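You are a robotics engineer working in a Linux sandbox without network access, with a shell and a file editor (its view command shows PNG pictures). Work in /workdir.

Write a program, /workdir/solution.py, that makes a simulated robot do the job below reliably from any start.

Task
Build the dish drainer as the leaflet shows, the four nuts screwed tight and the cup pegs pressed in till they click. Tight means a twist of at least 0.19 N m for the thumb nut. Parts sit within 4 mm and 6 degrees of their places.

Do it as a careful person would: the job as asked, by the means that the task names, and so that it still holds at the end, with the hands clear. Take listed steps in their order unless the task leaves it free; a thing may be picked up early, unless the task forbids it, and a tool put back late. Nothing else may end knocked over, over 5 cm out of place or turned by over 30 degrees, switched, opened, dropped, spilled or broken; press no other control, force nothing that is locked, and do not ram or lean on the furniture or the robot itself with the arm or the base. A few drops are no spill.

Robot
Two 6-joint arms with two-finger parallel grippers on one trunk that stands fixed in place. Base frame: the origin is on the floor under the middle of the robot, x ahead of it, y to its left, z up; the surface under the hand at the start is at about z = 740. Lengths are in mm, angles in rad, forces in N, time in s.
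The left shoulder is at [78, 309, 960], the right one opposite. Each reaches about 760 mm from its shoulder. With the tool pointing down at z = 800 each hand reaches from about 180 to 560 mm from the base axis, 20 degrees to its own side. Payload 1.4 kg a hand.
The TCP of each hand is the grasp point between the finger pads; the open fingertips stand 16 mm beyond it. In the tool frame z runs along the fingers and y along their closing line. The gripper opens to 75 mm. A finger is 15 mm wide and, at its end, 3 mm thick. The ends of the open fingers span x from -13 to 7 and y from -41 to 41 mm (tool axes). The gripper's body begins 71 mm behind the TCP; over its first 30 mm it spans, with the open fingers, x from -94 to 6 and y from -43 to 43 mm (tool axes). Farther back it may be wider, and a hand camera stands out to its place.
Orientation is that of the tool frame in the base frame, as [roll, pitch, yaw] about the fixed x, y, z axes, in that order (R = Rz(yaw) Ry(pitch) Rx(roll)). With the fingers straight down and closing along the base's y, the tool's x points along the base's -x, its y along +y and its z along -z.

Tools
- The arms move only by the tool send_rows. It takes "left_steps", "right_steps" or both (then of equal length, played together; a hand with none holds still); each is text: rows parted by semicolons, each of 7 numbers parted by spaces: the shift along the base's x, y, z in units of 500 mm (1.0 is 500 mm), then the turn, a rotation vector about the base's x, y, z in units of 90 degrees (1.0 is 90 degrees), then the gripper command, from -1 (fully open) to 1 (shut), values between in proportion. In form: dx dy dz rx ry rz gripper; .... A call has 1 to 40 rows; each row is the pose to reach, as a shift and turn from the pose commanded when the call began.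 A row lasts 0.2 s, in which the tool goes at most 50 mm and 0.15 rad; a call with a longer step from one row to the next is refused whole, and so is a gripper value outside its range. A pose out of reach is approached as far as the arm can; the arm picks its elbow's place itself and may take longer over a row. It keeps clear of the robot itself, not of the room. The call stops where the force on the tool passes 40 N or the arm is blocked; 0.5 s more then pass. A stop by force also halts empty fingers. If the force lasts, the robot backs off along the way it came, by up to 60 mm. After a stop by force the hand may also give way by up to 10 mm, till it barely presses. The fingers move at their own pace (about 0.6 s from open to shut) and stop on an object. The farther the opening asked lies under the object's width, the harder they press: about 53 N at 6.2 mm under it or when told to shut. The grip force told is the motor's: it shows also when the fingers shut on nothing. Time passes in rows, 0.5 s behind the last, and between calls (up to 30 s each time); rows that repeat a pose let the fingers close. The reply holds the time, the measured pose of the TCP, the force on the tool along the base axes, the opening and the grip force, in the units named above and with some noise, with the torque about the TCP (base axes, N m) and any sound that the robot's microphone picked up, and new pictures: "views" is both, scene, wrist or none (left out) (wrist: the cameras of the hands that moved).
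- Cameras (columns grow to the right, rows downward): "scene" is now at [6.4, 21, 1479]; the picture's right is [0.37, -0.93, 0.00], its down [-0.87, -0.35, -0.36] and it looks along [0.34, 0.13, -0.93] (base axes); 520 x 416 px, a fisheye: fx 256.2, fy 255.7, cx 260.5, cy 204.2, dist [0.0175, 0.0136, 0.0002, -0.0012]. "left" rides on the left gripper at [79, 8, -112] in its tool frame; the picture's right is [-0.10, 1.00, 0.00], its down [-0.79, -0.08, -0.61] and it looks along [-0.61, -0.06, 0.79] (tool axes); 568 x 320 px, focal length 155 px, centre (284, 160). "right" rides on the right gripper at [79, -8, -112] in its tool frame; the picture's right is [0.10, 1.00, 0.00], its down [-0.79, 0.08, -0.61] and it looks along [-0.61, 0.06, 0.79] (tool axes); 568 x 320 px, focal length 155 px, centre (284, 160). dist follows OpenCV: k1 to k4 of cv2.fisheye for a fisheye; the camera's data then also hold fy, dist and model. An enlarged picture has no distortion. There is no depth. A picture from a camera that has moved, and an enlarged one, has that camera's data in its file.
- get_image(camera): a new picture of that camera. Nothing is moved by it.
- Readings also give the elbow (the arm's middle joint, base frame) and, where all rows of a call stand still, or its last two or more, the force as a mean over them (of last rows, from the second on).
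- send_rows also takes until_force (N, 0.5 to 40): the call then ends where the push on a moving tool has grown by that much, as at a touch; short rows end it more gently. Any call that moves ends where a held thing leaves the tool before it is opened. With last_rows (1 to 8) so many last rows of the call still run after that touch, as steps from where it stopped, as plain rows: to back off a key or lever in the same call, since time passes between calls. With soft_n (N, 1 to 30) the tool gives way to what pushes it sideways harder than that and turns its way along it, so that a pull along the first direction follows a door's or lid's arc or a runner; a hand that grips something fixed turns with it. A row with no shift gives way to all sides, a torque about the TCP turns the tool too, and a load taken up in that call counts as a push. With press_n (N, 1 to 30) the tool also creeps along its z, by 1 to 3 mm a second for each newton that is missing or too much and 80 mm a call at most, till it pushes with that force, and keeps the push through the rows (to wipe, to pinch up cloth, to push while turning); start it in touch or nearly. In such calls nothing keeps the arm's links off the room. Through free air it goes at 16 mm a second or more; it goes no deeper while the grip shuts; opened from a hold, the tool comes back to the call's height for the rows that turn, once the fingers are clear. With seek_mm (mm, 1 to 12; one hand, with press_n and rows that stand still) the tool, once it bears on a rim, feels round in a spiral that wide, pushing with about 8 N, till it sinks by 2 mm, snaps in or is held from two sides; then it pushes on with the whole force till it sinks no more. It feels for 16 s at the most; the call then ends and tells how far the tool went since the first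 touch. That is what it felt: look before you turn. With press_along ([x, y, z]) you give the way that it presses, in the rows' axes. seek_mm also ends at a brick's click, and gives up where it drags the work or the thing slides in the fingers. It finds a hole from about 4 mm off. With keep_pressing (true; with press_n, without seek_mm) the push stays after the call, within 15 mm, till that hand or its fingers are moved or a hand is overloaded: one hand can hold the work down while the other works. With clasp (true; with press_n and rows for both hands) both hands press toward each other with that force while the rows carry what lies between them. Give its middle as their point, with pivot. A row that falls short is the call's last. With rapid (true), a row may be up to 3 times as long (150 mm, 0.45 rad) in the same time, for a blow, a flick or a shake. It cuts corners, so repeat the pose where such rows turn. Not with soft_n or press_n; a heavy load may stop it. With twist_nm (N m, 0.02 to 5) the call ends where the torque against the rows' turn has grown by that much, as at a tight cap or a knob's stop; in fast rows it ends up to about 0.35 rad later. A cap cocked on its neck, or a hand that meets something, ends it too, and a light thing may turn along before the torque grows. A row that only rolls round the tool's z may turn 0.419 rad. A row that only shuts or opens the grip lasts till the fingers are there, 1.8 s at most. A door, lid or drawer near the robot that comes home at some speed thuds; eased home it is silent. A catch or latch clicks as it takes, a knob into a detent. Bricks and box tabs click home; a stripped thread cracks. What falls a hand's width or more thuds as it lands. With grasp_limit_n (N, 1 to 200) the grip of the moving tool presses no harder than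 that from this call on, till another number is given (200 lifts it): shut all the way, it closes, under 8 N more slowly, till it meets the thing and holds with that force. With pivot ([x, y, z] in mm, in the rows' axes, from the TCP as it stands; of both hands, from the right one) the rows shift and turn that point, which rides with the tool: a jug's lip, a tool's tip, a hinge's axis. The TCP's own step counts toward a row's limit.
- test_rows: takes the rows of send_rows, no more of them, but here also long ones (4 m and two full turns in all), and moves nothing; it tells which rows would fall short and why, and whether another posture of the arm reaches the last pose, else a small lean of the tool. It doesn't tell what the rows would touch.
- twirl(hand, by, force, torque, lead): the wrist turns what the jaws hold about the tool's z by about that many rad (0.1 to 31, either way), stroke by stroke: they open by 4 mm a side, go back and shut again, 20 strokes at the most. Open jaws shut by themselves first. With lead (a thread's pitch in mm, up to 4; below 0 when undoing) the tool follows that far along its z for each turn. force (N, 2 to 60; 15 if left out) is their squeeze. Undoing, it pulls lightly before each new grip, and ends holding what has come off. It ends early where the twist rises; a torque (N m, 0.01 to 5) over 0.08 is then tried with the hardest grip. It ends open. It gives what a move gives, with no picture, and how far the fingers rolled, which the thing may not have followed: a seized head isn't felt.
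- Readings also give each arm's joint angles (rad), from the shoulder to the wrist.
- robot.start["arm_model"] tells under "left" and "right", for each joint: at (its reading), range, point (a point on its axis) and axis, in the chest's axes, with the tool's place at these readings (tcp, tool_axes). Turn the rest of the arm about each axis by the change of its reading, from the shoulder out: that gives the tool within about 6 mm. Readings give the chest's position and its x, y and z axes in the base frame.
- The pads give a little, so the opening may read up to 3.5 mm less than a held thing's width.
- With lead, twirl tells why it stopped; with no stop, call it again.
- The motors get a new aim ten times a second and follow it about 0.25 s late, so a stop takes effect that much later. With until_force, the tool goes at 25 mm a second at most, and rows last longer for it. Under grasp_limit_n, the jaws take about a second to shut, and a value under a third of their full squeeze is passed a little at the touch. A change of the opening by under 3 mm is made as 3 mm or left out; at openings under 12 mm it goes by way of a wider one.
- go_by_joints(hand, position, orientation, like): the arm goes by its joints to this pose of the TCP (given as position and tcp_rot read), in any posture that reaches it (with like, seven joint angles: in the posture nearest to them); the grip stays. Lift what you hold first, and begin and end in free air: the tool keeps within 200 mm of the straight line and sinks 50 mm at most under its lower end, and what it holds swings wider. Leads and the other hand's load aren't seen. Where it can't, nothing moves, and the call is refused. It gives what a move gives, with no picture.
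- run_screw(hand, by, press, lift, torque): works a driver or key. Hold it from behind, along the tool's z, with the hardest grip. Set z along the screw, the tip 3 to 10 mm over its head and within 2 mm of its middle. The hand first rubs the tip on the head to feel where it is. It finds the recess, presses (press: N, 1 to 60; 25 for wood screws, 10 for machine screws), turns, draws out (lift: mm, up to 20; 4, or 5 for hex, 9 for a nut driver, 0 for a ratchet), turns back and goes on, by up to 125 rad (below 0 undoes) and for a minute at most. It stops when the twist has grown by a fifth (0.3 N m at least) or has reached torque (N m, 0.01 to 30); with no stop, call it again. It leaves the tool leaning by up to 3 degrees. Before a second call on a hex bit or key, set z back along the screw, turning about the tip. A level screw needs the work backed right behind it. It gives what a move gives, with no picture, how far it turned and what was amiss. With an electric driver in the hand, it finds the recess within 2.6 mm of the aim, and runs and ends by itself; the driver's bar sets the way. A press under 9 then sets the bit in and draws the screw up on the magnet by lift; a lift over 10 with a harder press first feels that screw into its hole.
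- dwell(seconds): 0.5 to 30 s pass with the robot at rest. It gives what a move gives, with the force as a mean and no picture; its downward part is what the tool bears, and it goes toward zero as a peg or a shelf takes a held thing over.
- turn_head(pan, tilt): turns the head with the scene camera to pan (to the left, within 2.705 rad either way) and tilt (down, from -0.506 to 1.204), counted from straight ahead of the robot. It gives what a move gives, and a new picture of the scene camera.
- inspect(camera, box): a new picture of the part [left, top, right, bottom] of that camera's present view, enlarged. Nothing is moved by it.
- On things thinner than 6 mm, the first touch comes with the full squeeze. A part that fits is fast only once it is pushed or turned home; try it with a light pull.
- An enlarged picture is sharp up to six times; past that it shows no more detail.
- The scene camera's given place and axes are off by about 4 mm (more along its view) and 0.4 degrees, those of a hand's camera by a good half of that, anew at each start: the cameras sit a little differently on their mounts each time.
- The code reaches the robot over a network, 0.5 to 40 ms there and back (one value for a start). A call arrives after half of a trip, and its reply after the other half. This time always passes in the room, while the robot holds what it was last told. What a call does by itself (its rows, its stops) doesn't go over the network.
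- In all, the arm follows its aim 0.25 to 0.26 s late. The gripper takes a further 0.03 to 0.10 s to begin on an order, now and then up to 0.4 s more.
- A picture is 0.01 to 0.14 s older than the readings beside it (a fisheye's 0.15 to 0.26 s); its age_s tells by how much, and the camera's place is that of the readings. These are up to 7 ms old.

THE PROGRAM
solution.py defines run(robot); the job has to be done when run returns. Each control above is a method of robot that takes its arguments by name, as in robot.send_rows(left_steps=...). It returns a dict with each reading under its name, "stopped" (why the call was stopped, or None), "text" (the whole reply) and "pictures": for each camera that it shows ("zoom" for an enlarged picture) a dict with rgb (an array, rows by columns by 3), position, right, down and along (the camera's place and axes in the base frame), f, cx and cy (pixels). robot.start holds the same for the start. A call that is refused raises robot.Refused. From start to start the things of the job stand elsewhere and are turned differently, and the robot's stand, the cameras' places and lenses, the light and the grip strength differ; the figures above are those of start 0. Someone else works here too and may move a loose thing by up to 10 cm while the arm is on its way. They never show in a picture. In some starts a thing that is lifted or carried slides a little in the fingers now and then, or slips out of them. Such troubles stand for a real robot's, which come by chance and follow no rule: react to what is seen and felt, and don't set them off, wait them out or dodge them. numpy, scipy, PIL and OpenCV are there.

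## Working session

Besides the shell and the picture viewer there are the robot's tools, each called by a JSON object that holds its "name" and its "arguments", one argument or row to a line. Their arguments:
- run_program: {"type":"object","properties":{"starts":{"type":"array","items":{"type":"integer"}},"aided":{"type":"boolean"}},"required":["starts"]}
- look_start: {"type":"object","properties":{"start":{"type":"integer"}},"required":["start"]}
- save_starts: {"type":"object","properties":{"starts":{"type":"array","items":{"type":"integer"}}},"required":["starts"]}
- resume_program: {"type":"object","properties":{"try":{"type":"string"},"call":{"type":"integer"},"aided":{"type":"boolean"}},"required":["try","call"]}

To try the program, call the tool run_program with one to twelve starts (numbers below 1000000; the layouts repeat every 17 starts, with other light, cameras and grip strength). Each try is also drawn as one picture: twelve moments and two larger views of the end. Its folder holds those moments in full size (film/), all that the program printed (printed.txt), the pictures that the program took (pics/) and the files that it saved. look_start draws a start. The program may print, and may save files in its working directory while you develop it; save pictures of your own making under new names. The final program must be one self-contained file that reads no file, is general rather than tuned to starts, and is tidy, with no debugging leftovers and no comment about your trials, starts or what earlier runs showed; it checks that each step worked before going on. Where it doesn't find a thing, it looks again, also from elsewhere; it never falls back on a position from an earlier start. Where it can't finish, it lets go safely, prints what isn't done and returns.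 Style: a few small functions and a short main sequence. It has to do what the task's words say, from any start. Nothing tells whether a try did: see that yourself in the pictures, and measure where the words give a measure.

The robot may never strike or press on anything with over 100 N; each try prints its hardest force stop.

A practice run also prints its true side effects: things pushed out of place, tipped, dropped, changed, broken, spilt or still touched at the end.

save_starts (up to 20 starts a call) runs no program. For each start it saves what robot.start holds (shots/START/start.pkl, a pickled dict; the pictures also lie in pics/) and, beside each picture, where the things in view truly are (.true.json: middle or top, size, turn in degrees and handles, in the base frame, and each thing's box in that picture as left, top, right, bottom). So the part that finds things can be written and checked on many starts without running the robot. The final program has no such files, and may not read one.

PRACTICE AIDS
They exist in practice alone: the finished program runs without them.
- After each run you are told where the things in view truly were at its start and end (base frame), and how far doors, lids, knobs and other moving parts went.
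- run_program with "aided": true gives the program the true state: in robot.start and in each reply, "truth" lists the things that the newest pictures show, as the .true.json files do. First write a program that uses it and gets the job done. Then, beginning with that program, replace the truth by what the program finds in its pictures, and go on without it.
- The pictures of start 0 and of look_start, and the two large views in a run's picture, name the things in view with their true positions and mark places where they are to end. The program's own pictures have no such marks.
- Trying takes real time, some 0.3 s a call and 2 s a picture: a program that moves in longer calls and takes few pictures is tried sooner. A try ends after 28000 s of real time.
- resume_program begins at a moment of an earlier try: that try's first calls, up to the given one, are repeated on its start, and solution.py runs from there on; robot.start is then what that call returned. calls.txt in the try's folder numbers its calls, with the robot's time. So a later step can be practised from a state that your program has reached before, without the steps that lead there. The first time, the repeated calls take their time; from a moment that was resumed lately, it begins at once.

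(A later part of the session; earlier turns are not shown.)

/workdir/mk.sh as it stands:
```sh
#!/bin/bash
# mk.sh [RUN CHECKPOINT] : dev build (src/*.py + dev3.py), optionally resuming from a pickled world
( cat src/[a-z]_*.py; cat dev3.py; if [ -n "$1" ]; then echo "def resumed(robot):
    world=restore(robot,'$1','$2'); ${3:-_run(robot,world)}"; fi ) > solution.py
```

```bash
cd /workdir && cat src/e_survey.py src/f_plan.py
```

```text
# ---------------------------------------------------------------- finding things on the table

CELL, MAP_CORNER, MAP_SIZE = 2.0, np.array([1000.0, 750.0]), (450, 750)
MAP = np.dstack([*(MAP_CORNER[:, None, None] - CELL * np.indices(MAP_SIZE)), np.full(MAP_SIZE, TABLE_Z)])


def blur(image, mm):
    return cv2.GaussianBlur(image.astype(np.float32), (0, 0), mm / CELL)


def top_view(views):
    """Views from one eye, merged into one that looks straight down and evenly lit. Its pixels are the map's cells."""
    rgb, best = np.zeros(MAP.shape, np.float32), np.zeros(MAP_SIZE)
    for view in views:
        pixels, depth = view.project(MAP)
        inside = np.minimum(pixels, view.size - 1 - pixels).min(-1) * (depth > 0)
        better = inside > best
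        rgb[better], best[better] = view.sample(pixels)[better], inside[better]
    tints = tint(rgb)
    tints -= np.median(tints[(best > 0) & (abs(MAP[..., :2] - (520, 0)) < (190, 450)).all(-1)], axis=0)
    plain = (norm(tints[..., 1:]) < 0.2) & (tints[..., 0] > -0.6) & (best > 0)
    tints -= blur(tints * plain[..., None], 60) / (blur(plain, 60)[..., None] + 0.02)
    tints[best == 0] = 0
    rgb = np.exp((tints + PAINT_TINT[PAINT["table"]]) @ np.linalg.inv(TINT).T) - 12
    eye = views[0].camera.place
    cy, cx = (MAP_CORNER - eye[:2]) / CELL + 0.5
    camera = Body("camera", frame(eye, [[0, -1, 0], [-1, 0, 0], [0, 0, -1]]))
    return View({"rgb": rgb.clip(0, 255).astype(np.uint8), "f": (eye[2] - TABLE_Z) / CELL, "cx": cx, "cy": cy}, camera)


def paint_masks(top):
    bright, warm, green = np.moveaxis(tint(top.rgb) - PAINT_TINT[PAINT["table"]], -1, 0)
    grey = (abs(warm + 0.15) < 0.3) & (abs(green) < 0.25)
    ridge, dent = [cv2.morphologyEx(bright, kind, np.ones((9, 9), np.uint8)) for kind in (cv2.MORPH_TOPHAT, cv2.MORPH_BLACKHAT)]
    masks = {"teal": (warm < -0.8) & (green > 0.4), "wood": warm > 0.3,
             "tray": (warm < -0.3) & (green < 0.3) & (bright < -0.2), "black": grey & (bright < -0.7),
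             "white": grey & (ridge > 0.1) & (bright > -0.1), "shade": grey & (bright < -0.1),
             "pit": (bright < -0.7) & (dent > 0.15), "table": (abs(warm) < 0.2) & (abs(green) < 0.2) & (bright > -0.7)}
    return {PAINT[name]: mask for name, mask in masks.items()}


def cells_of(points):
    cells = np.clip((MAP_CORNER - points[..., :2]) / CELL + 0.5, 0, np.array(MAP_SIZE) - 1).astype(int)
    return cells[..., 0], cells[..., 1]


def fill(image, pixels, value):
    cv2.fillConvexPoly(image, cv2.convexHull((pixels.clip(-3000, 3000) * 16).astype(np.int32)), value, shift=4)


def distance_to(mask):
    return cv2.distanceTransform((~mask).astype(np.uint8), cv2.DIST_L2, 5).clip(0, 1e4) * CELL


def covered(top, bodies):
    """The pixels behind some bodies."""
    mask = np.zeros(MAP_SIZE, np.uint8)
    for body in bodies:
        for solid in body.solids:
            pixels, depth = top.project(apply(body.pose, solid.corners))
            if depth.min() > 1:
                fill(mask, pixels, 1)
    return mask > 0


def extent(bodies):
    return np.vstack([apply(body.pose, solid.corners) for body in bodies for solid in body.solids])


def probes(family, paints):
    """Groups of points of one paint that the bodies show from above; last, points of the table around them."""
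    points = extent(family)
    x, y = np.linspace(points.min(0) - 14, points.max(0) + 14, 90).T[:2]
    eye = np.array([x.mean(), y.mean(), 20000])
    rays = unit(corners(x, y, [TABLE_Z]) - eye)
    depth, paint = cast(family, eye, rays)
    hits = eye + rays * np.minimum(depth, eye[2] - TABLE_Z)[:, None]
    clear = ndimage.distance_transform_edt((depth > 9e4).reshape(90, 90), (x[1] - x[0], y[1] - y[0])).ravel()
    wanted = (clear == 0) | (abs(clear - 12) < 4)
    groups = [(p, hits[wanted & (paint == p) & ((hits[:, 2] > TABLE_Z + 60) == high)]) for p in paints for high in (True, False)]
    return [(p, np.random.default_rng(0).permutation(points)[:32]) for p, points in groups if len(points)]


def paint_score(top, masks, groups, turn, shifts):
    """How well the probes lie on pixels of their paints, once turned and then shifted in each of some ways."""
    eye, shares = top.camera.place, []
    for paint, points in groups:
        points = points @ turn.T - eye
        cells = cells_of(eye[:2] + (shifts[:, None, :2] + points[:, :2]) * (TABLE_Z - eye[2]) / points[:, 2:])
        shares.append(masks[paint][cells].mean(1))
    return np.mean(shares[:-1], 0) * (0.4 + 0.6 * shares[-1])


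def likely_moves(top, masks, groups, count):
    """The moves over the table that lay the probes best on their paints."""
    paint, points = groups[0]
    anchor, middle = points[norm(points - points.mean(0)).argmin()], groups[-1][1].mean(0)
    places = top.at_height(np.random.default_rng(0).permutation(np.argwhere(masks[paint] == 1))[:2500, ::-1], anchor[2])
    turns = [rz(yaw) for yaw in np.radians(np.arange(0, 360, 5))]
    score = np.array([paint_score(top, masks, groups, R, places - R @ anchor) for R in turns])
    middles, moves = np.array([places + R @ (middle - anchor) for R in turns]), []
    score[(np.minimum(*[norm(middles - shoulder(hand)) for hand in SIDE]) > 850) | (abs(middles[..., 1]) > 660)] = 0
    while len(moves) < count and score.max(initial=0) > 0.3:
        i, j = np.unravel_index(score.argmax(), score.shape)
        moves.append(frame(places[j] - turns[i] @ anchor, turns[i]))
        score[norm(middles - middles[i, j]) < 20] = 0
    return moves


def sliding(body, mm, rad):
    """The slack of a body that lies on the table."""
    level = abs(body.pose[2, :3])
    return loose(body, mm * (1 - level), rad * level * (body.kind not in ROUND))


def find(top, body, family, known, anywhere):
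    """Looks for a body, with all that rides on it, where the known bodies leave room: anywhere, or only where
    it was. Returns how well it fits."""
    hidden = distance_to(covered(top, known)) < 3
    masks = {paint: np.where(hidden, 0.6, mask) for paint, mask in paint_masks(top).items()}
    trials, scene = [(0.0, body.local)], known + family
    start = body.local = on_table(0, 0) @ UPRIGHT if anywhere else body.local
    groups = probes(family, masks)
    yaws = {"base": (0, 180), "divider": (0, 36, 72, 108, 144)}.get(body.kind, (0,))
    for move, yaw in itertools.product(likely_moves(top, masks, groups, 6), yaws) if anywhere else [(np.eye(4), 0)]:
        body.local = move @ start @ frame(rotation=rz(np.radians(yaw)))
        turn = 0 if body.kind in ROUND else (0.06, 7)
        best_nudge(top, family, body, lattice((12, 9), (12, 9), 0, 0, 0, turn), scene, spacing=3)
        share, _ = fit([top], family, [sliding(body, 8, 0.3)], scene, (3, 2, 2), 2)
        done = body.local @ inv(start)
        score = paint_score(top, masks, groups, done[:3, :3], done[None, :3, 3])[0]
        trials.append((score * np.mean(list(share.values())), body.local))
    quality, body.local = max(trials, key=lambda trial: trial[0])
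    return quality


def clutter_heights(top, known, front):
    """How high something unknown may stand on each cell, given what the known bodies leave unexplained."""
    masks, bright = paint_masks(top), tint(top.rgb)[..., 0]
    busy = (abs(bright - blur(bright, 4)) > 0.1) | masks[PAINT["wood"]] | masks[PAINT["teal"]]
    busy &= (distance_to(covered(top, known)) > 14) & (MAP[..., 0] > front)
    solid = distance_to(distance_to(busy) > 45) > 45
    solid = (distance_to(distance_to(~solid) > 14) < 16) | (MAP[..., 0] > 900)
    heights, standing = np.full(MAP_SIZE, TABLE_Z, np.float32), solid.copy()
    for height in range(10, 290, 10):
        heights[standing] = TABLE_Z + height + 10
        standing &= solid[cells_of(top.at_height(top.project(MAP + height * UP)[0], TABLE_Z))]
    return heights


# ---------------------------------------------------------------- planning

Grip = collections.namedtuple("Grip", "height opening width headings turns offsets give lift entry")
EVERY_WAY, BOTH_WAYS = np.arange(0, 360, 15), (0, 180)
LEAN = [(0, a, 0) for a in (10, -10, 18, -18, 26, -26)]
TWIST = [(0, 0, a) for a in (15, -15, 30, -30)]
# Where the pads take each part, how far it lines itself up between them, and the heights that clear its seats.
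GRIPS = {"rail": Grip(11, 36, 24, (0,), BOTH_WAYS, (0, 25, -25, 50, -50), [], 15, 37),
         "nut": Grip(9.5, 38, 25, (0,), EVERY_WAY, (0,), [], 15, 11),
         "tall hoop": Grip(116, 26, 12, (90,), BOTH_WAYS, (0,), LEAN, 36, 25),
         "low hoop": Grip(82, 26, 12, (90,), BOTH_WAYS, (0,), LEAN, 36, 25),
         "peg": Grip(85, 34, 16, (0,), EVERY_WAY, (0,), [], 22, 20),
         "pot": Grip(68, 75, 56, (0,), EVERY_WAY, (0,), [], 15, 16),
         "divider": Grip(85, 40, 12, (0, 90), BOTH_WAYS, (0,), TWIST, 15, 84),
         "rim": Grip(17.5, 20, 4, (0,), BOTH_WAYS, (0, 15, -15, 30, -30), [], 25, 25)}
TILTS = np.radians([-20, -10, 0, 10, 20, 28, 35, 42, 48, 53, 58, 63])
Transfer = collections.namedtuple("Transfer", "cost hand part take hold")


@functools.lru_cache(None)
def skin(kind):
    """Points all over a shape's surface."""
    points = []
    for solid in SHAPES[kind]:
        low, high = solid.corners.min(0), solid.corners.max(0)
        grid = corners(*[np.linspace(a + 0.1, b - 0.1, int((b - a) / 9) + 2) for a, b in zip(low, high)])
        depth = (grid @ solid.planes[:, :3].T + solid.planes[:, 3]).max(1)
        points += [grid[(depth < 0) & (depth > -5)]] + [np.linspace(a, b, int(norm(b - a) / 8) + 2) for a, b in solid.ends]
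    points = np.vstack(points)
    return points[np.unique(np.round(points / 4), axis=0, return_index=True)[1]]


def hand_skin(opening):
    return np.vstack([skin("finger+") + (0, opening / 2, 0), skin("finger-") - (0, opening / 2, 0), skin("palm")])


def grasp(point, heading, tilt):
    """The tool's pose that has a point between the pads."""
    return tool_pose(point, heading, tilt) @ frame(-PAD)


def map_pixels(points):
    return (MAP_CORNER - points[:, :2])[:, ::-1] / CELL


def hull_mask(points):
    mask = np.zeros(MAP_SIZE, np.uint8)
    fill(mask, map_pixels(points), 1)
    return mask > 0


class Room:
    """The heights of all that stands around, widened by a tight and by a roomy margin."""

    def __init__(self, world, without=()):
        heights = world.clutter.copy()
        solids = [apply(body.pose, solid.corners) for body in world.standing(without) for solid in body.solids if solid.bulk]
        for points in sorted(solids, key=lambda points: points[:, 2].max()):
            fill(heights, map_pixels(points), float(points[:, 2].max()))
        self.heights = np.maximum(heights, world.clutter)
        self.tight, self.roomy = [cv2.dilate(self.heights, cv2.getStructuringElement(cv2.MORPH_ELLIPSE, (k, k))) for k in (3, 13)]

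    def clearance(self, poses, points, roomy=False):
        """How high the lowest of some points, which ride on the poses, stays above things."""
        p = points @ np.swapaxes(poses[..., :3, :3], -1, -2) + poses[..., None, :3, 3]
        return (p[..., 2] - (self.roomy if roomy else self.tight)[cells_of(p)]).min(-1)

    def cost(self, hand, poses, opening, lift):
        """How awkward it is for a hand to come down by the lift to each pose; infinite if it cannot."""
        cost = np.maximum(strain(hand.joints_to(poses)), strain(hand.joints_to(raised(poses, lift))))
        fine, points = np.isfinite(cost), hand_skin(opening)
        tight, roomy = self.clearance(poses[fine], points), self.clearance(poses[fine], points[points[:, 2] < -15], True)
        cost[fine] += np.where(tight < -0.5, np.inf, np.clip(1 - roomy / 10, 0, 1.5))
        return cost


def tilt_cost(tilt):
    return (np.maximum(abs(tilt), -1.5 * tilt) / 0.6) ** 2


def turns_of(kind):
    return np.array([frame(rotation=rz(a)) for a in np.radians(GRIPS[kind].turns)])


def plan_transfer(room, hands, part, goal, room_there=None):
    """The easiest way for one hand to take a part and set it at a goal: the tool's pose there and on the part."""
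    grip, best = GRIPS[part.kind], Transfer(np.inf, None, part, None, None)
    ways = list(itertools.product(np.radians(grip.headings), TILTS, grip.offsets))
    holds = np.array([grasp((x, 0, grip.height), heading, tilt) for heading, tilt, x in ways])
    variants = turns_of(part.kind) @ holds[:, None]
    gives = np.radians([(0, 0, 0)] + grip.give)
    takes = part.pose @ np.array([turned(np.eye(4), v, grip.height * UP) for v in gives]) @ variants[:, :, None]
    way_cost = np.array([tilt_cost(tilt) + (x / 45) ** 2 for _, tilt, x in ways])
    entry = grip.entry if goal[2, 3] > TABLE_Z + 1 else 15
    for hand in hands:
        take = (room.cost(hand, takes, grip.opening, grip.lift) + (norm(gives) / 0.3) ** 2).reshape(len(ways), -1)
        cost = way_cost + take.min(1) + (room_there or room).cost(hand, goal @ variants, grip.width + 6, entry).min(1)
        i = cost.argmin()
        if cost[i] < best.cost:
            best = Transfer(cost[i], hand, part, takes[i].reshape(-1, 4, 4)[take[i].argmin()], holds[i])
    return best


def plan_rest(world, part, goal=None, avoid=None):
    """A free place on the table to set a part down: out of a mask's way, or on the way to a goal."""
    room, here = Room(world, [part]), part.pose
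    taken = (room.heights > TABLE_Z) | ~world.table | (avoid if avoid is not None else False)
    space = distance_to(taken)[::10, ::10].ravel()
    spots = MAP[::10, ::10].reshape(-1, 3)
    reach = [norm((spots - shoulder(hand))[:, :2]) for hand in SIDE]
    mine = reach[int(here[1, 3] < 0)]
    other = mine if goal is None else reach[int(goal[1, 3] < 0)]
    rank = (np.maximum(mine - 430, 0) + np.maximum(other - 430, 0)) / 40 + np.maximum(60 - space, 0) / 20 + norm(spots - part.place) / 400
    rank[(space < min(GRIPS[part.kind].width, 30) + 5) | (norm(spots - part.place) < 30)] = np.inf
    best = (np.inf, None, None)
    for _ in range(14):
        i = rank.argmin()
        if np.isinf(rank[i]):
            break
        for yaw in {yaw_of(here), yaw_of(here if goal is None or part.kind in ROUND else goal)}:
            spot = on_table(*spots[i, :2], yaw)
            if room.clearance(spot, skin(part.kind), True) < -1:
                continue
            first = plan_transfer(room, world.hands, part, spot)
            cost = first.cost + rank[i] / 2
            if goal is not None and cost < best[0]:
                cost += plan_transfer(room, world.hands, Body(part.kind, spot), goal).cost
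            best = min(best, (cost, first, spot), key=lambda option: option[0])
        rank[norm(spots - spots[i]) < 45] = np.inf
    return best


def plan_shift(world, jobs, worth):
    """Where to slide the base so that jobs (hands, point on the base, weight) come within easy reach.
    Returns the shift and the small things that lie in its way."""
    base, small = world.base, [b for b in world.standing() if b.parent is None and b.kind in ("nut", "pot", "divider")]
    shifts = corners(np.arange(-220, 31, 10), np.arange(-200, 201, 10), [0])
    cost = np.where(norm(shifts) > 0, worth + norm(shifts) / 150, 0)
    for hands, point, weight in jobs:
        reach = np.min([norm((apply(base.pose, point) + shifts - shoulder(hand))[:, :2]) for hand in hands], 0)
        cost += weight * (np.maximum(reach - 450, 0) / 50) ** 2
    edge = skin("base")[skin("base")[:, 2] == RIM_TOP] * (1.03, 1.04, 1)
    edge = apply(base.pose, edge[::2])
    path = shifts[:, None] * np.linspace(0, 1, 12)[:, None]
    fixed = Room(world, [base] + small).heights > TABLE_Z
    rails = np.any([hull_mask(extent([b])) for b in world.standing([base]) if b.kind == "rail"] + [fixed & False], 0)
    outside = (distance_to(world.table) > 35) | (MAP[..., 0] < 215)
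    for mask, where in ((fixed, path), (distance_to(rails) < 14, path[:, [0, -1]]), (outside, path[:, [0, -1]])):
        touching = mask[cells_of(edge + where[:, :, None])].sum(-1)
        cost[(touching > touching[:, :1]).any(1)] = np.inf
    in_way = {}
    for thing in small:
        beside = np.maximum(abs(apply(inv(base.pose), thing.place - path)[..., :2]) - (150, 110), 0)
        in_way[thing] = (norm(beside).min(1) < norm(skin(thing.kind)[:, :2]).max() + 12) & (norm(shifts) > 0)
        cost += 1.5 * in_way[thing]
    i = cost.argmin()
    return shifts[i], [thing for thing in small if in_way[thing][i]]


def plan_strokes(room, hands, nut):
    """The hand, its tilt and the range of headings for turning a nut clockwise."""
    headings, best = np.radians(np.arange(360, -360, -6)), (np.inf, None, 0, 0, 0)
    for hand, tilt in itertools.product(hands, TILTS[TILTS > -0.1]):
        poses = np.array([grasp(nut + GRIPS["nut"].height * UP, heading, tilt) for heading in headings[:60]])
        cost = np.tile(room.cost(hand, poses, 34, 25), 2)
        for steps in range(6, 27, 2):
            worst = np.lib.stride_tricks.sliding_window_view(cost, steps + 1).max(1)
            i = worst.argmin()
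            if worst[i] + tilt_cost(tilt) + 30 / steps < best[0]:
                best = (worst[i] + tilt_cost(tilt) + 30 / steps, hand, tilt, headings[i], headings[i + steps])
    return best


def exits(room, hand, T, points):
    """Postures with room around them that lie in a straight, rising line from a pose; and the length of each line."""
    inward, found = unit((shoulder(hand.name) - T[:3, 3]) * (1, 1, 0)), []
    for height, back in [(0, 0), *itertools.product((20, 45, 75, 110, 150, 200), (0, 0.4, 1))]:
        poses = np.array([shifted(T, u * (UP + back * inward)) for u in np.linspace(0, height, height // 8 + 1)])
        postures, clear = hand.joints_to(poses), room.clearance(poses, points)
        if (not height or np.isfinite(strain(postures[1:], 0.02)).all()) and clear.min() >= min(clear[0], 2) \
                and room.clearance(poses[-1], points, True) > 12:
            found.append((postures[-1], height * (1 + back) / 2))
    return found


def plan_route(room, hand, goal, opening):
    """Joint postures that lead the hand, and what it holds, from above where it is to above a goal."""
    points = hand_skin(opening)
    if hand.held:
        points = np.vstack([points, apply(inv(hand.pose) @ hand.held.pose, skin(hand.held.kind))])
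    starts, ends = exits(room, hand, hand.pose, points), exits(room, hand, goal, points)
    draws = np.random.default_rng(0).uniform((220, -150, 830, -2.6, -0.1), (520, 480, 1100, 2.6, 0.6), (300, 5))
    poses = np.array([tool_pose(draw[:3] * (1, SIDE[hand.name], 1), *draw[3:]) for draw in draws])
    poses = poses[np.isfinite(strain(hand.joints_to(poses)))]
    stops = np.array([q for q, _ in ends + starts] + list(hand.joints_to(poses[room.clearance(poses, points, True) > 20])))
    length = norm((stops[:, None] - stops) * (400, 350, 300, 200, 200, 130)) + 40
    to_go = (length[:, :len(ends)] + [extra for _, extra in ends]).min(1, initial=np.inf)
    to_go[:len(ends)] = [extra for _, extra in ends]
    queue, reached = sorted((extra + to_go[i], extra, [i]) for i, (_, extra) in enumerate(starts, len(ends))), set()
    for _ in range(6000):
        if not queue or not ends:
            break
        _, so_far, path = heapq.heappop(queue)
        if path[-1] in reached:
            continue
        if len(path) > 1:
            leg = np.linspace(*stops[path[-2:]], int(length[path[-2], path[-1]] / 16))[1:-1]
            if any(room.clearance(hand.true_pose(q), points, True) < 12 for q in [*leg[2::4], *leg]):
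                continue
        if path[-1] < len(ends):
            return stops[path]
        reached.add(path[-1])
        for i, step in enumerate(length[path[-1]]):
            if i not in reached:
                heapq.heappush(queue, (so_far + step + to_go[i], so_far + step, path + [i]))
    raise Trouble(f"the {hand.name} hand finds no free way to {goal[:3, 3].round()}")
```

```bash
cd /workdir && cat src/g_world.py src/i_main.py
```

```text
# ---------------------------------------------------------------- what the robot knows of the table

CERTAIN = {"nut": 0.62, "rail": 0.52}


class World:
    def __init__(self, robot):
        self.robot, self.hands = robot, [Hand(robot, name) for name in SIDE]
        kinds = ["base", "hoop holder", "peg holder", "rail", "rail", "divider", "pot"] + ["nut"] * 4
        self.kit = [Body(kind, on_table(0, 0)) for kind in kinds]
        self.base, hoops, pegs = self.kit[:3]
        self.kit += [Body("tall hoop" if i > 2 else "low hoop", frame((42 * (i - 2.5), 0, 5)), hoops) for i in range(6)]
        self.kit += [Body("peg", frame((55 * i, 0, 5)), pegs) for i in (-1, 0, 1)]
        self.trunk, self.lost, self.untight = Body("trunk", np.eye(4)), set(self.kit[:len(kinds)]), []
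        self.clutter, self.table = np.full(MAP_SIZE, TABLE_Z, np.float32), np.zeros(MAP_SIZE, bool)

    def standing(self, without=()):
        gone = [*without, *self.lost, *[hand.tool for hand in self.hands]]
        return [body for body in self.kit if not any(body.rides_on(other) for other in gone)] + [self.trunk]

    def missing(self):
        return [body for body in self.kit if body in self.lost]

    def scene(self):
        return self.standing() + [body for hand in self.hands for body in hand.bodies + [hand.held] if body]

    def family(self, body):
        return [other for other in self.kit if other.rides_on(body)]


def travel(world, hand, goal, opening=None):
    """Takes a hand to a pose, with the other one out of the way."""
    for other in world.hands:
        if other is not hand:
            park(world, other)
    move(world, hand, goal, opening)


def move(world, hand, goal, opening=None):
    stops = plan_route(Room(world), hand, goal, max(hand.opening, opening or 0))
    if norm(hand.true_pose(stops[0])[:3, 3] - hand.pose[:3, 3]) > 5:
        hand.go(hand.true_pose(stops[0]), 25)
    if opening is not None:
        hand.grip = 1 - 2 * opening / FULL_OPENING
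    hand.swing(stops[1:])
    hand.go(goal, 20)


def park(world, hand):
    s = SIDE[hand.name]
    aside = tool_pose(shoulder(hand.name) + (50, s * 240, 60), 1.35 * s, 0.2)
    if norm(hand.pose[:3, 3] - aside[:3, 3]) > 30:
        move(world, hand, aside)


def search(world, top, bodies, anywhere=True):
    """Looks for some things in a view from above. Those that it does not show are lost."""
    for body in bodies:
        world.lost.add(body)
        quality = find(top, body, world.family(body), world.scene(), anywhere)
        debug("find" if anywhere else "check", body.kind, round(quality, 2), body.place)  # DEV
        if quality > CERTAIN.get(body.kind, 0.35):
            world.lost.remove(body)


def survey(world):
    """Finds all that stands on the table with the head's camera."""
    for hand in world.hands:
        park(world, hand)
    world.robot.turn_head(pan=0.0, tilt=1.0)
    boxes = [[left, top, left + 110, top + 110] for top in (100, 200) for left in (55, 155, 255, 355)]
    pictures = [world.robot.inspect(camera="scene", box=box)["pictures"]["zoom"] for box in boxes]
    top = top_view([View(picture, Body("camera", camera_pose(picture))) for picture in pictures])
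    in_view = distance_to(covered(top, [world.trunk])) > 12
    search(world, top, [b for b in world.standing()[:-1] if b.parent is None and in_view[cells_of(b.place)]], False)
    search(world, top, world.missing())
    things = world.standing()[:-1]
    if not things:
        raise Trouble("nothing of the kit is to be seen")
    world.table = world.table | hull_mask(extent(things))
    world.clutter = clutter_heights(top, world.scene(), MAP[world.table][:, 0].min())
    snap([top], things, world, "survey")  # DEV


def search_by_hand(world):
    """Looks for the lost things with the hands' cameras, first where the robot hides the table from its head."""
    for x, y in itertools.product((210, 400, 600), (-100, 100, -330, 330)):
        hand = world.hands[y < 0]
        if world.lost and not hand.held:
            for pose in viewpoints(world, hand, np.array([x, y, TABLE_Z]), 1, (150, 200)):
                travel(world, hand, pose)
                top = top_view([hand.view()])
                search(world, top, world.missing())
                snap([top], world.standing()[:-1], world, "hand")  # DEV


def calibrate_camera(world, hand):
    """Finds how the camera sits on the gripper, by the fingertips."""
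    hand.set_opening(60)
    view, slack = hand.view(), [loose(hand.camera, 2, 2, 2, 0.003, 0.003, 0.003)]
    fit([view], hand.fingers, slack, world.scene(), (4, 3, 2), 2)
    tips = [apply(finger.pose, (0, 0, z)) for finger in hand.fingers for z in (16, -20)]
    share, _ = fit([enlarge(world.robot, hand.name, view, tips)], hand.fingers, slack, world.scene(), (5, 3, 2))
    debug("camera", gap(slack[0][1], hand.camera.local) * K, list(share.values()))  # DEV


def viewpoints(world, hand, target, count, heights):
    """Poses, as unlike each other as may be, from which the hand's camera has a good view of a point."""
    rng, room = np.random.default_rng(0), Room(world)
    draws = rng.uniform((-280, -250, heights[0], -np.pi, -0.25), (60, 250, heights[1], np.pi, 0.45), (1500, 5))
    poses = np.array([tool_pose(target + draw[:3], *draw[3:]) for draw in draws])
    seen = (np.linalg.inv(poses @ hand.camera.local) @ np.r_[target, 1])[:, :3]
    postures = hand.joints_to(poses)
    off_axis = np.arccos(unit(seen) @ unit(np.array([0, -0.3, 1])))
    cost = strain(postures) + off_axis + norm(seen) / 500
    good = np.argsort(cost)[:250]
    good = good[np.isfinite(cost[good]) & (off_axis[good] < 0.5) & (room.clearance(poses[good], hand_skin(60), True) > 30)]
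    chosen = list(good[:1])
    while 0 < len(chosen) < count:
        unlike = norm((postures[good, None] - postures[chosen]) * (2, 1, 1, 1.5, 1.5, 1)).min(1)
        chosen.append(good[(unlike - cost[good]).argmax()])
    return sorted(poses[chosen], key=lambda T: hand.joints_to(T)[5])


def calibrate_arm(world, hand):
    """Finds the errors of an arm's joints from views of the base."""
    base, hand.sightings = world.base, []
    for pose in viewpoints(world, hand, base.place, 7, (160, 220)):
        travel(world, hand, pose)
        view, slack, scene = hand.view(), [loose(hand.wrist, 2 * UNKNOWN_ARM)], world.scene()
        before = hand.pose  # DEV
        best_nudge(view, [base], hand.wrist, lattice(0, 0, 0, (0.12, 17), (0.12, 17), (0.09, 5)), scene, blur=2, spacing=6)
        fit([view], [base], slack, scene, (6, 4, 3))
        halves = [apply(base.pose, corners(x, (-110, 110), (0, 40))) for x in ((-150, 0), (0, 150))]
        views = [v for v in (enlarge(world.robot, hand.name, view, half) for half in halves) if v]
        share, information = fit(views or [view], [base], slack, scene, (4, 3, 2))
        debug(hand.name, "share %.2f" % share[base], hand.pose[:3, 3] - before[:3, 3], rotvec(hand.pose @ inv(before)) * 1e3)  # DEV
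        if share[base] > 0.6:
            hand.learn(information * 0.1)
    debug("zero", hand.zero * 1e3, hand.shift)  # DEV
    if len(hand.sightings) < 4:
        raise Trouble(f"the {hand.name} hand does not see the base where it should be")


# ---------------------------------------------------------------- the leaflet's steps

STEPS = {"rail": [(0, y, FLOOR) for y in RAIL_Y],
         "nut": [(x, y, FLOOR + RAIL_HEIGHT + THREAD) for x in (-STUD_X, STUD_X) for y in RAIL_Y],
         "tall hoop": [(x, np.mean(RAIL_Y), FLOOR) for x in HOOP_X[:3]],
         "low hoop": [(x, np.mean(RAIL_Y), FLOOR) for x in HOOP_X[3:]],
         "peg": [(x, y, FLOOR) for x, y in SOCKETS],
         "pot": [(*RING, FLOOR)],
         "divider": [(*RING, FLOOR + 4)]}


def spare(world, kind):
    return [b for b in world.standing() if b.kind == kind and b.parent is not world.base]


def open_places(world, kind):
    built = [b.local[:3, 3] for b in world.kit if b.kind == kind and b.parent is world.base]
    return [place for place in STEPS[kind] if all(norm(place - other) > 12 for other in built)]


def jobs_left(world, now):
    jobs = []
    for kind in STEPS:
        sides = {"left" if b.place[1] > 0 else "right" for b in spare(world, kind)}
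        hands = list(SIDE) if kind == "nut" or not sides else sides
        jobs += [(hands, place, 1 if kind == now else 0.5) for place in open_places(world, kind)]
    return jobs


def choose_places(world, kind, parts):
    """The places to fill next: the farthest from the parts first, so that nothing is in the way later."""
    places, side = open_places(world, kind), shoulder("left" if parts[0].place[1] > 0 else "right")
    return places if kind == "nut" else [max(places, key=lambda place: norm(apply(world.base.pose, place) - side))]


def add_part(world, kind):
    """Builds in one part of a kind: the easiest one, by way of the table if need be."""
    base, parts = world.base, spare(world, kind)
    if not parts:
        raise Trouble(f"no {kind} is to be found")
    rooms = {part: Room(world, [part]) for part in parts}
    pairs = itertools.product(parts, map(frame, choose_places(world, kind, parts)))
    plan, goal = min(((plan_transfer(rooms[part], world.hands, part, base.pose @ goal), goal) for part, goal in pairs),
                     key=lambda option: option[0].cost)
    debug("plan", kind, plan.cost, plan.hand and plan.hand.name, plan.part.place, goal[:3, 3])  # DEV
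    cost, first, spot = plan_rest(world, plan.part, base.pose @ goal) if plan.cost > 3 and not plan.part.parent else (np.inf, 0, 0)
    if cost < plan.cost:
        debug("relay", cost, spot[:3, 3])  # DEV
        carry(world, first, spot, None)
    elif np.isfinite(plan.cost):
        carry(world, plan, goal, base)
    else:
        raise Trouble(f"no hand can bring a {kind} to its place")


def build(world):
    """Goes through the leaflet's steps from wherever the work stands."""
    for hand in world.hands:
        if hand.held:
            give(world, hand, *hand.errand)
    for kind in STEPS:
        if open_places(world, kind):
            checkpoint(world, kind)  # DEV
            slide_base(world, jobs_left(world, kind), 2)
        while open_places(world, kind) or world.untight:
            checkpoint(world, f"{kind}{len(open_places(world, kind))}{'s' * len(world.untight)}")  # DEV
            if world.untight and kind != "rail":
                screw(world, world.untight[0])
                world.untight.pop(0)
            else:
                add_part(world, kind)


def get_ready(world):
    """Frees the hands from where they are, takes stock of the table and makes sure of the arms."""
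    for hand in world.hands:
        back_off(world, hand)
    survey(world)
    if world.base in world.lost:
        raise Trouble("the base is not to be seen")
    for hand in world.hands:
        if len(hand.sightings) < 4:
            calibrate_camera(world, hand)
            calibrate_arm(world, hand)
    search_by_hand(world)


def attempt(*steps):
    """Runs some steps till one fails. Tells whether all worked."""
    try:
        for step in steps:
            step()
        return True
    except Trouble as trouble:
        print("Setback:", trouble)
        debug("SETBACK", trouble, [f.name for f in traceback.extract_tb(trouble.__traceback__)][1:], CALLS[0])  # DEV
        return False


def run(robot, world=None):
    world = world or World(robot)
    for _ in range(4):
        if attempt(lambda: get_ready(world), lambda: build(world)):
            break
    for hand in world.hands:
        attempt(lambda: back_off(world, hand), lambda: park(world, hand))
    print("Not done:", [kind for kind in STEPS for _ in open_places(world, kind)], len(world.untight))
```

```bash
cd /workdir && cat src/h_skills.py; cat dbg.sh dry.py dryall.sh
```

```text
# ---------------------------------------------------------------- handling the parts

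def look(world, hand, traced, slack, spots, steps=()):
    """Fits some bodies to a new picture of the hand's camera and to enlargements of some spots (body, points)."""
    view, scene = hand.view(), world.scene()
    slack = [loose(hand.wrist, 1.5 * PLAY)] + slack
    for body, nudges in steps:
        best_nudge(view, [b for b in traced if b.rides_on(body)], body, nudges, scene, spacing=3)
    fit([view], traced, slack, scene, (4, 3, 2), 3)
    views = [view] + [v for v in (enlarge(world.robot, hand.name, view, apply(b.pose, p)) for b, p in spots) if v]
    share, _ = fit(views, traced, slack, scene, (5, 3, 2))
    hand.keep_play()
    debug("  look", {b.kind: round(float(s), 2) for b, s in share.items()}, *[f"{b.kind}:{gap(T, b.local) * K}" for b, T, _ in slack])  # DEV
    snap(views, traced, world, traced[0].kind)  # DEV
    return share


def around(body):
    return body, skin(body.kind)


def root_of(body):
    return body if body.parent is None else root_of(body.parent)


def look_at(world, hand, part, search_mm, search_rad=0.06):
    """Finds exactly where a standing part is."""
    root = root_of(part)
    traced = [root] if root is part or not part.solids else [part, root]
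    slack = [sliding(root, 4, 0.05)] + [loose(part, 0.7, 0.7, 0.5, 0.01, 0.01, 0.01)] * (len(traced) - 1)
    count = search_mm // 2 * 2 + 1
    steps = lattice((search_mm, count), (search_mm, count), 0, 0, 0, 0 if root.kind in ROUND else (search_rad, int(search_rad * 40) * 2 + 1))
    share = look(world, hand, traced, slack, [around(traced[0])], [(root, steps)])
    if min(share.values()) < 0.4:
        raise Trouble(f"the {part.kind} is not where it was")


def come_down(hand, pose):
    """Brings the open fingers down to a pose, or as near as they get without bearing on anything."""
    idle = hand.force[2]
    hand.settle(pose, within=0.6)
    if hand.force[2] - idle > 5:
        debug("  touch", hand.force, hand.pose[2, 3] - pose[2, 3])  # DEV
        hand.settle(raised(pose, hand.pose[2, 3] - pose[2, 3] + 3.5), within=0.6)


def close_on(world, plan):
    """Finds a part, and shuts the fingers gently on it."""
    hand, part, grip = plan.hand, plan.part, GRIPS[plan.part.kind]
    on_part = inv(part.pose) @ plan.take
    travel(world, hand, raised(plan.take, grip.lift + 10), grip.opening)
    for height, search_mm in ((18, 16), (0, 4)):
        look_at(world, hand, part, search_mm)
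        come_down(hand, raised(part.pose @ on_part, height))
    hand.set_opening(0, grasp_limit_n=8)
    hand.send([hand.aim] * 4)
    debug("  grip", part.kind, hand.opening, hand.force, gap(part.pose @ on_part, hand.pose) * K)  # DEV


def take(world, plan):
    """Grips a part and lifts it clear of its seat."""
    hand, part, grip = plan.hand, plan.part, GRIPS[plan.part.kind]
    close_on(world, plan)
    hand.pinch.local, hand.snapped = frame(PAD), False
    hand.held, part.parent, part.local = part, hand.pinch, inv(plan.hold @ frame(PAD))
    if not grip.give:
        hand.set_opening(0, grasp_limit_n=200)
    hand.go(raised(hand.pose, grip.lift), 10)
    hand.set_opening(0, grasp_limit_n=200)
    debug("  lifted", hand.opening, hand.force)  # DEV
    if hand.opening > grip.width + 3:
        raise Trouble(f"the {part.kind} sits askew in the {hand.name} hand")


def foot_of(part):
    return skin(part.kind)[skin(part.kind)[:, 2] < 25]


def sight(world, hand, parent, wide):
    """Finds how the held part sits in the fingers, and where the thing is that it goes into."""
    part = hand.held
    neighbours = [b for b in world.family(parent) if b is parent or b.kind in ("rail", "pot")] if parent else []
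    edge_on = "hoop" in part.kind
    slack = [(hand.pinch, frame(PAD), [1.5, 0.3, 1.5, 0.008, 0.001 if edge_on else 0.04, 0.008])]
    slack += [sliding(parent, 1.5, 0.01)] if parent else []
    slack += [loose(b, 0.3, 0.3, 0.3, 1e-3, 1e-3, 1e-3) for b in neighbours[1:]]
    steps = [(hand.pinch, lattice((6, 9), 0, (4, 5), 0, 0 if edge_on else (0.12, 9), 0))] + [(b, lattice((14, 15), (14, 15), 0, 0, 0, (0.03, 5))) for b in neighbours[:1]]
    spots = [around(part)] if part.kind in ("rail", "nut") else [(part, np.vstack([foot_of(part), foot_of(part) - 20 * UP]))]
    share = look(world, hand, [part] + neighbours, slack, spots, steps * wide)
    if share[part] < 0.3 or (parent and share[parent] < 0.4):
        raise Trouble(f"the {part.kind} or its place is not to be seen")


def shaken(T, about, row, size):
    """A pose on a rosette round T, of that size in mm."""
    way = size * np.sin(1.257 * row) * np.array([np.cos(0.27 * row), np.sin(0.27 * row), 0])
    return shifted(turned(T, UP * 0.005 * size * np.sin(1.7 * row), about), way)


def line_up(world, hand, goal, parent):
    """Aims the held part at a pose on a parent, going by what the camera sees of both.
    A fading shake frees the joints each time, so that the mean of what they leave can be taken out."""
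    part, left = hand.held, []
    for i in range(6):
        sight(world, hand, parent, i == 0)
        target = parent.pose @ goal if parent else goal
        miss = norm(apply(target, foot_of(part)) - apply(part.pose, foot_of(part))).max()
        debug("  miss", gap(target, part.pose) * K)  # DEV
        left += [gap(hand.aim, hand.read)] * (i > 0)
        aim = hand.reading_at(target @ inv(part.pose) @ hand.pose)
        hand.slide(nudged(aim, -np.mean(left, 0)) if left else aim, 8, hold=0)
        if not parent or (i > 1 and miss < 3):
            return
        hand.send([shaken(hand.aim, part.place, row + 6 * i, 3 - 0.3 * row) for row in range(11)])


def lower(hand, floor, shake):
    """Lowers the part till it rests, shaking it where it enters or sticks."""
    part, level, rows = hand.held, hand.aim, itertools.count()
    top, idle, depth, stuck = part.place[2], hand.force[2], 0, 0
    while stuck < (6 if shake else 2):
        before = part.place[2]
        entering = shake and depth < 9
        end = top - before + (4 if entering or stuck else np.clip(before - floor, 4, 6))
        path = np.linspace(end - 4.5 if stuck else depth, end, 13 if entering or (shake and stuck) else 3)[1:]
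        sizes = shake * (len(path) > 2) * np.minimum(np.arange(len(path))[::-1] / 2, 1)
        hand.send([shaken(raised(level, -z), part.place, next(rows), size) for z, size in zip(path, sizes)])
        depth, stuck = end, stuck + 1 if before - part.place[2] < 1.2 or hand.force[2] - idle > 6 else 0
        debug("  lower %.1f" % (part.place[2] - floor), stuck, "%.1f" % hand.force[2], end=";")  # DEV
        if stuck and part.place[2] - floor < (7 if part.kind == "peg" else 3.5):
            break
    debug()  # DEV


def release(world, hand, pose, parent):
    part, grip = hand.held, GRIPS[hand.held.kind]
    hand.send([raised(hand.aim, max(hand.read[2, 3] - hand.aim[2, 3] - 2, 0))])
    hand.held, part.parent, part.local = None, parent, pose
    world.untight += [part] * (part.kind == "nut" and parent is not None)
    hand.set_opening(grip.width + 7)
    hand.go(raised(hand.pose, 22), 10)


def give(world, hand, goal, parent):
    """Sets the held part into its place on a parent, or onto the table."""
    part, grip = hand.held, GRIPS[hand.held.kind]
    entry = grip.entry if parent else 12
    variants = goal @ turns_of(part.kind)
    poses = (parent.pose if parent else np.eye(4)) @ variants @ inv(part.pose) @ hand.pose
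    cost = Room(world).cost(hand, poses, grip.width + 6, entry)
    goal = variants[cost.argmin()]
    travel(world, hand, raised(poses[cost.argmin()], entry + 3))
    floor = (parent.pose @ goal if parent else goal)[2, 3]
    for farther in (0, 0, 2.5, -2.5, 5, -5, 8, -8):
        sightline = unit((part.place - hand.camera.place) * (1, 1, 0)) @ (parent.pose if parent else np.eye(4))[:3, :3]
        line_up(world, hand, shifted(goal, entry * UP + farther * sightline), parent)
        lower(hand, floor, 3 * bool(parent))
        if not parent:
            break
        sight(world, hand, parent, True)
        debug("  seated", gap(parent.pose @ goal, part.pose) * K)  # DEV
        if part.place[2] - floor < {"nut": 2.5, "peg": 8}.get(part.kind, 4.5):
            break
        hand.go(raised(hand.pose, floor + entry + 12 - part.place[2]), 6)
    else:
        raise Trouble(f"the {part.kind} does not go into its place")
    if part.kind == "peg":
        press(hand)
    release(world, hand, goal, parent)
    look_at(world, hand, part, 4)


def carry(world, plan, goal, parent):
    plan.hand.errand = goal, parent
    take(world, plan)
    give(world, plan.hand, goal, parent)


def back_off(world, hand):
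    """After a setback: notes what has slipped, lets go of what is not being carried, and lifts the hand."""
    part = hand.held
    if part and hand.opening < GRIPS[part.kind].width - 5:
        hand.held = None
        part.put(part.pose)
        world.lost.add(part)
    hand.send([hand.read])
    if not hand.held and hand.grip > 0.9:
        hand.set_opening(hand.opening + 8)
    for height in (40, 25, 10):
        if hand.pose[2, 3] < TABLE_Z + 150 and np.isfinite(strain(hand.joints_to(raised(hand.pose, height)), 0.02)):
            return hand.go(raised(hand.pose, height), 8)


def press(hand):
    """Pushes the held peg down, harder and harder, till it clicks."""
    for newtons in range(8, 33, 3):
        if not hand.snapped:
            hand.push(-newtons * UP)
            debug("  press", newtons, "%.1f" % (hand.held.place[2] - TABLE_Z - FLOOR), hand.force, hand.snapped)  # DEV
    hand.push(-2 * UP)
    if not hand.snapped:
        raise Trouble("a peg does not click")


def screw(world, nut):
    """Turns a nut down its stud, stroke by stroke. Once it is snug, a slow stroke has to meet the full twist."""
    base, seat, turn, snug = world.base, frame((*nut.local[:2, 3], FLOOR + RAIL_HEIGHT)), 0.0, False
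    cost, hand, tilt, first, last = plan_strokes(Room(world, [nut]), world.hands, (base.pose @ seat)[:3, 3])
    debug("strokes", cost, np.degrees([tilt, first, last]))  # DEV
    if np.isinf(cost):
        raise Trouble("there is no room to turn a nut")

    def at(heading):
        return grasp(nut.place + GRIPS["nut"].height * UP, heading, tilt)

    def sweep(a, b, pace, **options):
        return hand.glide(lambda u: hand.reading_at(at(a + (b - a) * u)), pace, **options)["stopped"]

    travel(world, hand, raised(at(first), 22), 34)
    look_at(world, hand, nut, 8)
    hand.settle(at(first), within=0.6)
    while turn < 60:
        hand.set_opening(0, grasp_limit_n=25)
        hand.send([hand.aim] * 2)
        stopped = sweep(first, first - 0.35, 8, twist_nm=0.28) if snug else sweep(first, last, 24, twist_nm=0.2)
        now = first - wrap(first - yaw_of(hand.pose @ frame(rotation=DOWN)) - 1) - 1
        debug("  stroke", hand.opening, np.degrees(first - now).round(), np.array(hand.reply[hand.name + "_torque"]) * 100, bool(stopped), end=";")  # DEV
        hand.set_opening(34)
        turn += first - now
        nut.local = raised(seat, max(nut.local[2, 3] - seat[2, 3] - (first - now) / (2 * np.pi), 0))
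        if snug:
            before = base.pose
            look_at(world, hand, nut, 8, 0.3)
            debug("  turns", turn / 6.283, "base", gap(before, base.pose) * K)  # DEV
            if stopped or gap(before, base.pose)[5] < -0.06:
                return hand.go(raised(hand.pose, 22), 10)
        snug = bool(stopped)
        sweep(now, first, 24)
    raise Trouble("a nut does not get tight")


def slide_base(world, jobs, worth):
    """Pulls the base by its rim to where the jobs are in easy reach, after clearing its way."""
    base = world.base
    shift, in_way = plan_shift(world, jobs, worth)
    debug("shift", shift, [b.kind for b in in_way])  # DEV
    if not shift.any():
        return
    path = distance_to(hull_mask(np.vstack([extent([base]), extent([base]) + shift]))) < 10
    for thing in in_way:
        cost, plan, spot = plan_rest(world, thing, avoid=path)
        if np.isinf(cost):
            raise Trouble(f"the {thing.kind} cannot be moved out of the base's way")
        carry(world, plan, spot, None)
    way = shift @ base.pose[:3, :3]
    lead = way / (abs(way[:2]) / (148, 108)).max()
    handles = [Body("rim", frame((np.clip(lead[0], -125, 125), np.copysign(108, way[1]), 0)), base),
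               Body("rim", frame((np.copysign(148, way[0]), np.clip(lead[1], -85, 85), 0), rz(np.pi / 2)), base)]
    plans = [plan_transfer(Room(world), world.hands, h, shifted(h.pose, shift), Room(world, [base])) for h in handles]
    plan = min(plans, key=lambda plan: plan.cost + norm(plan.part.local[:3, 3] - lead) / 25)
    debug("pull", [p.cost for p in plans], plan.part.local[:3, 3], lead)  # DEV
    if np.isinf(plan.cost):
        raise Trouble("no hand can pull the base")
    hand = plan.hand
    close_on(world, plan)
    hand.set_opening(0, grasp_limit_n=200)
    start = hand.pose
    hand.go(shifted(start, shift), 8)
    hand.settle(shifted(start, shift), within=3, tries=2)
    debug("  pulled", hand.force, hand.opening, hand.pose[:3, 3] - start[:3, 3])  # DEV
    base.local = shifted(base.local, (hand.pose - start)[:3, 3] * (1, 1, 0))
    hand.send([hand.read])
    hand.set_opening(20)
    hand.go(raised(hand.pose, 30), 10)
    look_at(world, hand, base, 16)
# dbg.sh RUN [grep -v pattern] : compact debug log
python - "$@" <<'P'
import sys,glob,re
t=open(sorted(glob.glob(f'runs/{sys.argv[1]}*'))[0]+'/debug.txt').read()
t=re.sub(r'\n   \[(s\d+) c(\d+)\]',r' \1c\2',t); t=t.replace('-0. ','0 ').replace(' 0. ',' 0 ').replace('-0.]','0]'); t=re.sub(r'(?<=\S) +',' ',t).replace('[ ','[').replace(' ]',']').replace("'",'').replace('  lower ','')
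t=re.sub(r'Traceback.*\n(?=  File.*\n.*\n(.*\n)?\S)','',t,flags=re.S)
L=[l for l in t.split('\n') if not (len(sys.argv)>2 and re.search(sys.argv[2],l))]
print('\n'.join(L))
P
import sys,time,traceback
exec(open('lib.py').read())
D=pickle.load(open('v/surveys.pkl','rb')); START=load('021')[0][2]; K=np.ones(6); OUT=[]
V='-v' in sys.argv
def debug(*a,**k):
    if V and a and not str(a[0]).startswith(' '): print(*a)
    if a and a[0]=='SETBACK': OUT.append(f'{a[1]} {a[2]}')
    if a and a[0]=='plan': OUT.append(f'{(a[3] or "X")[0]}{a[2]:.1f}')
    if a and a[0]=='relay': OUT.append(f'R{a[1]:.1f}')
    if a and a[0]=='shift': OUT.append('|'+(f'S{a[1][:2]}{len(a[2])}' if a[1].any() else ''))
    if a and a[0]=='strokes': OUT.append(f'({a[2][0]:.0f},{a[2][1]-a[2][2]:.0f})')
def snap(*a): pass
_p=print
def print(*a,**k):
    if a[0] not in ('Setback:','Not done:'): _p(*a,**k)
def checkpoint(*a): pass
class Fake:
    Refused=KeyError
    start=START
def send(self,aims,**o):
    A=[self.aim]+list(aims)
    for a,b in zip(A,A[1:]): assert norm(gap(a,b)[:3])<50 and norm(gap(a,b)[3:])<.15,gap(a,b)
    self.aim=T=aims[-1]; n=self.name; q=joints_for(n,T); assert np.isfinite(q).all()
    w=(1-self.grip)*37.5
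    if w<1: w=GRIPS[self.held.kind].width-1 if self.held else 20
    Fake.rows+=len(aims)
    return self.note({n+'_position':T[:3,3],n+'_tcp_rot':Rotation.from_matrix(T[:3,:3]).as_euler('xyz'),n+'_opening':w,n+'_contact_force':[0,0,0],n+'_torque':[0,0,1],n+'_joint angles':np.insert(q,2,0),'stopped':'twist' if 'twist_nm' in o else None,'text':'heard: snap'})
Hand.send=send
def look(world,hand,traced,*a): return {b:1 for b in traced}
def survey(world):
    for h in world.hands: park(world,h)
    if world.table.any(): raise SystemError('again')
    for b,T in zip(world.kit,D[L][0]): b.local=T
    world.lost=set(); world.clutter=D[L][1]; world.table=hull_mask(extent(world.kit))
CALLS=[0]
def calibrate_camera(*a): pass
def calibrate_arm(world,hand):
    hand.sightings=[0]*7
    for p in viewpoints(world,hand,world.base.place,7,(160,220)): travel(world,hand,p)
def lower(hand,floor,*a):
    hand.go(raised(hand.pose,floor-hand.held.place[2])); return 0
for L in [int(a) for a in sys.argv[1:] if a!='-v'] or range(17):
    OUT.clear(); Fake.rows=0; t=time.time()
    try: run(Fake())
    except Exception as e: OUT.append('FAIL '+str(e)+' @'+'>'.join(f.name for f in traceback.extract_tb(e.__traceback__)[2:]))
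    print(L,f'{time.time()-t:.0f}s {Fake.rows*.2:.0f}s',*OUT,flush=True)
export OMP_NUM_THREADS=1; (python dry.py 0 1 2 3 4 5 6 7 8 > /tmp/o1 & python dry.py 9 10 11 12 13 14 15 16 >/tmp/o2; wait; cat /tmp/o1 /tmp/o2)
```

```bash
cd /workdir && ./mk.sh
```

```text
(no output)
```

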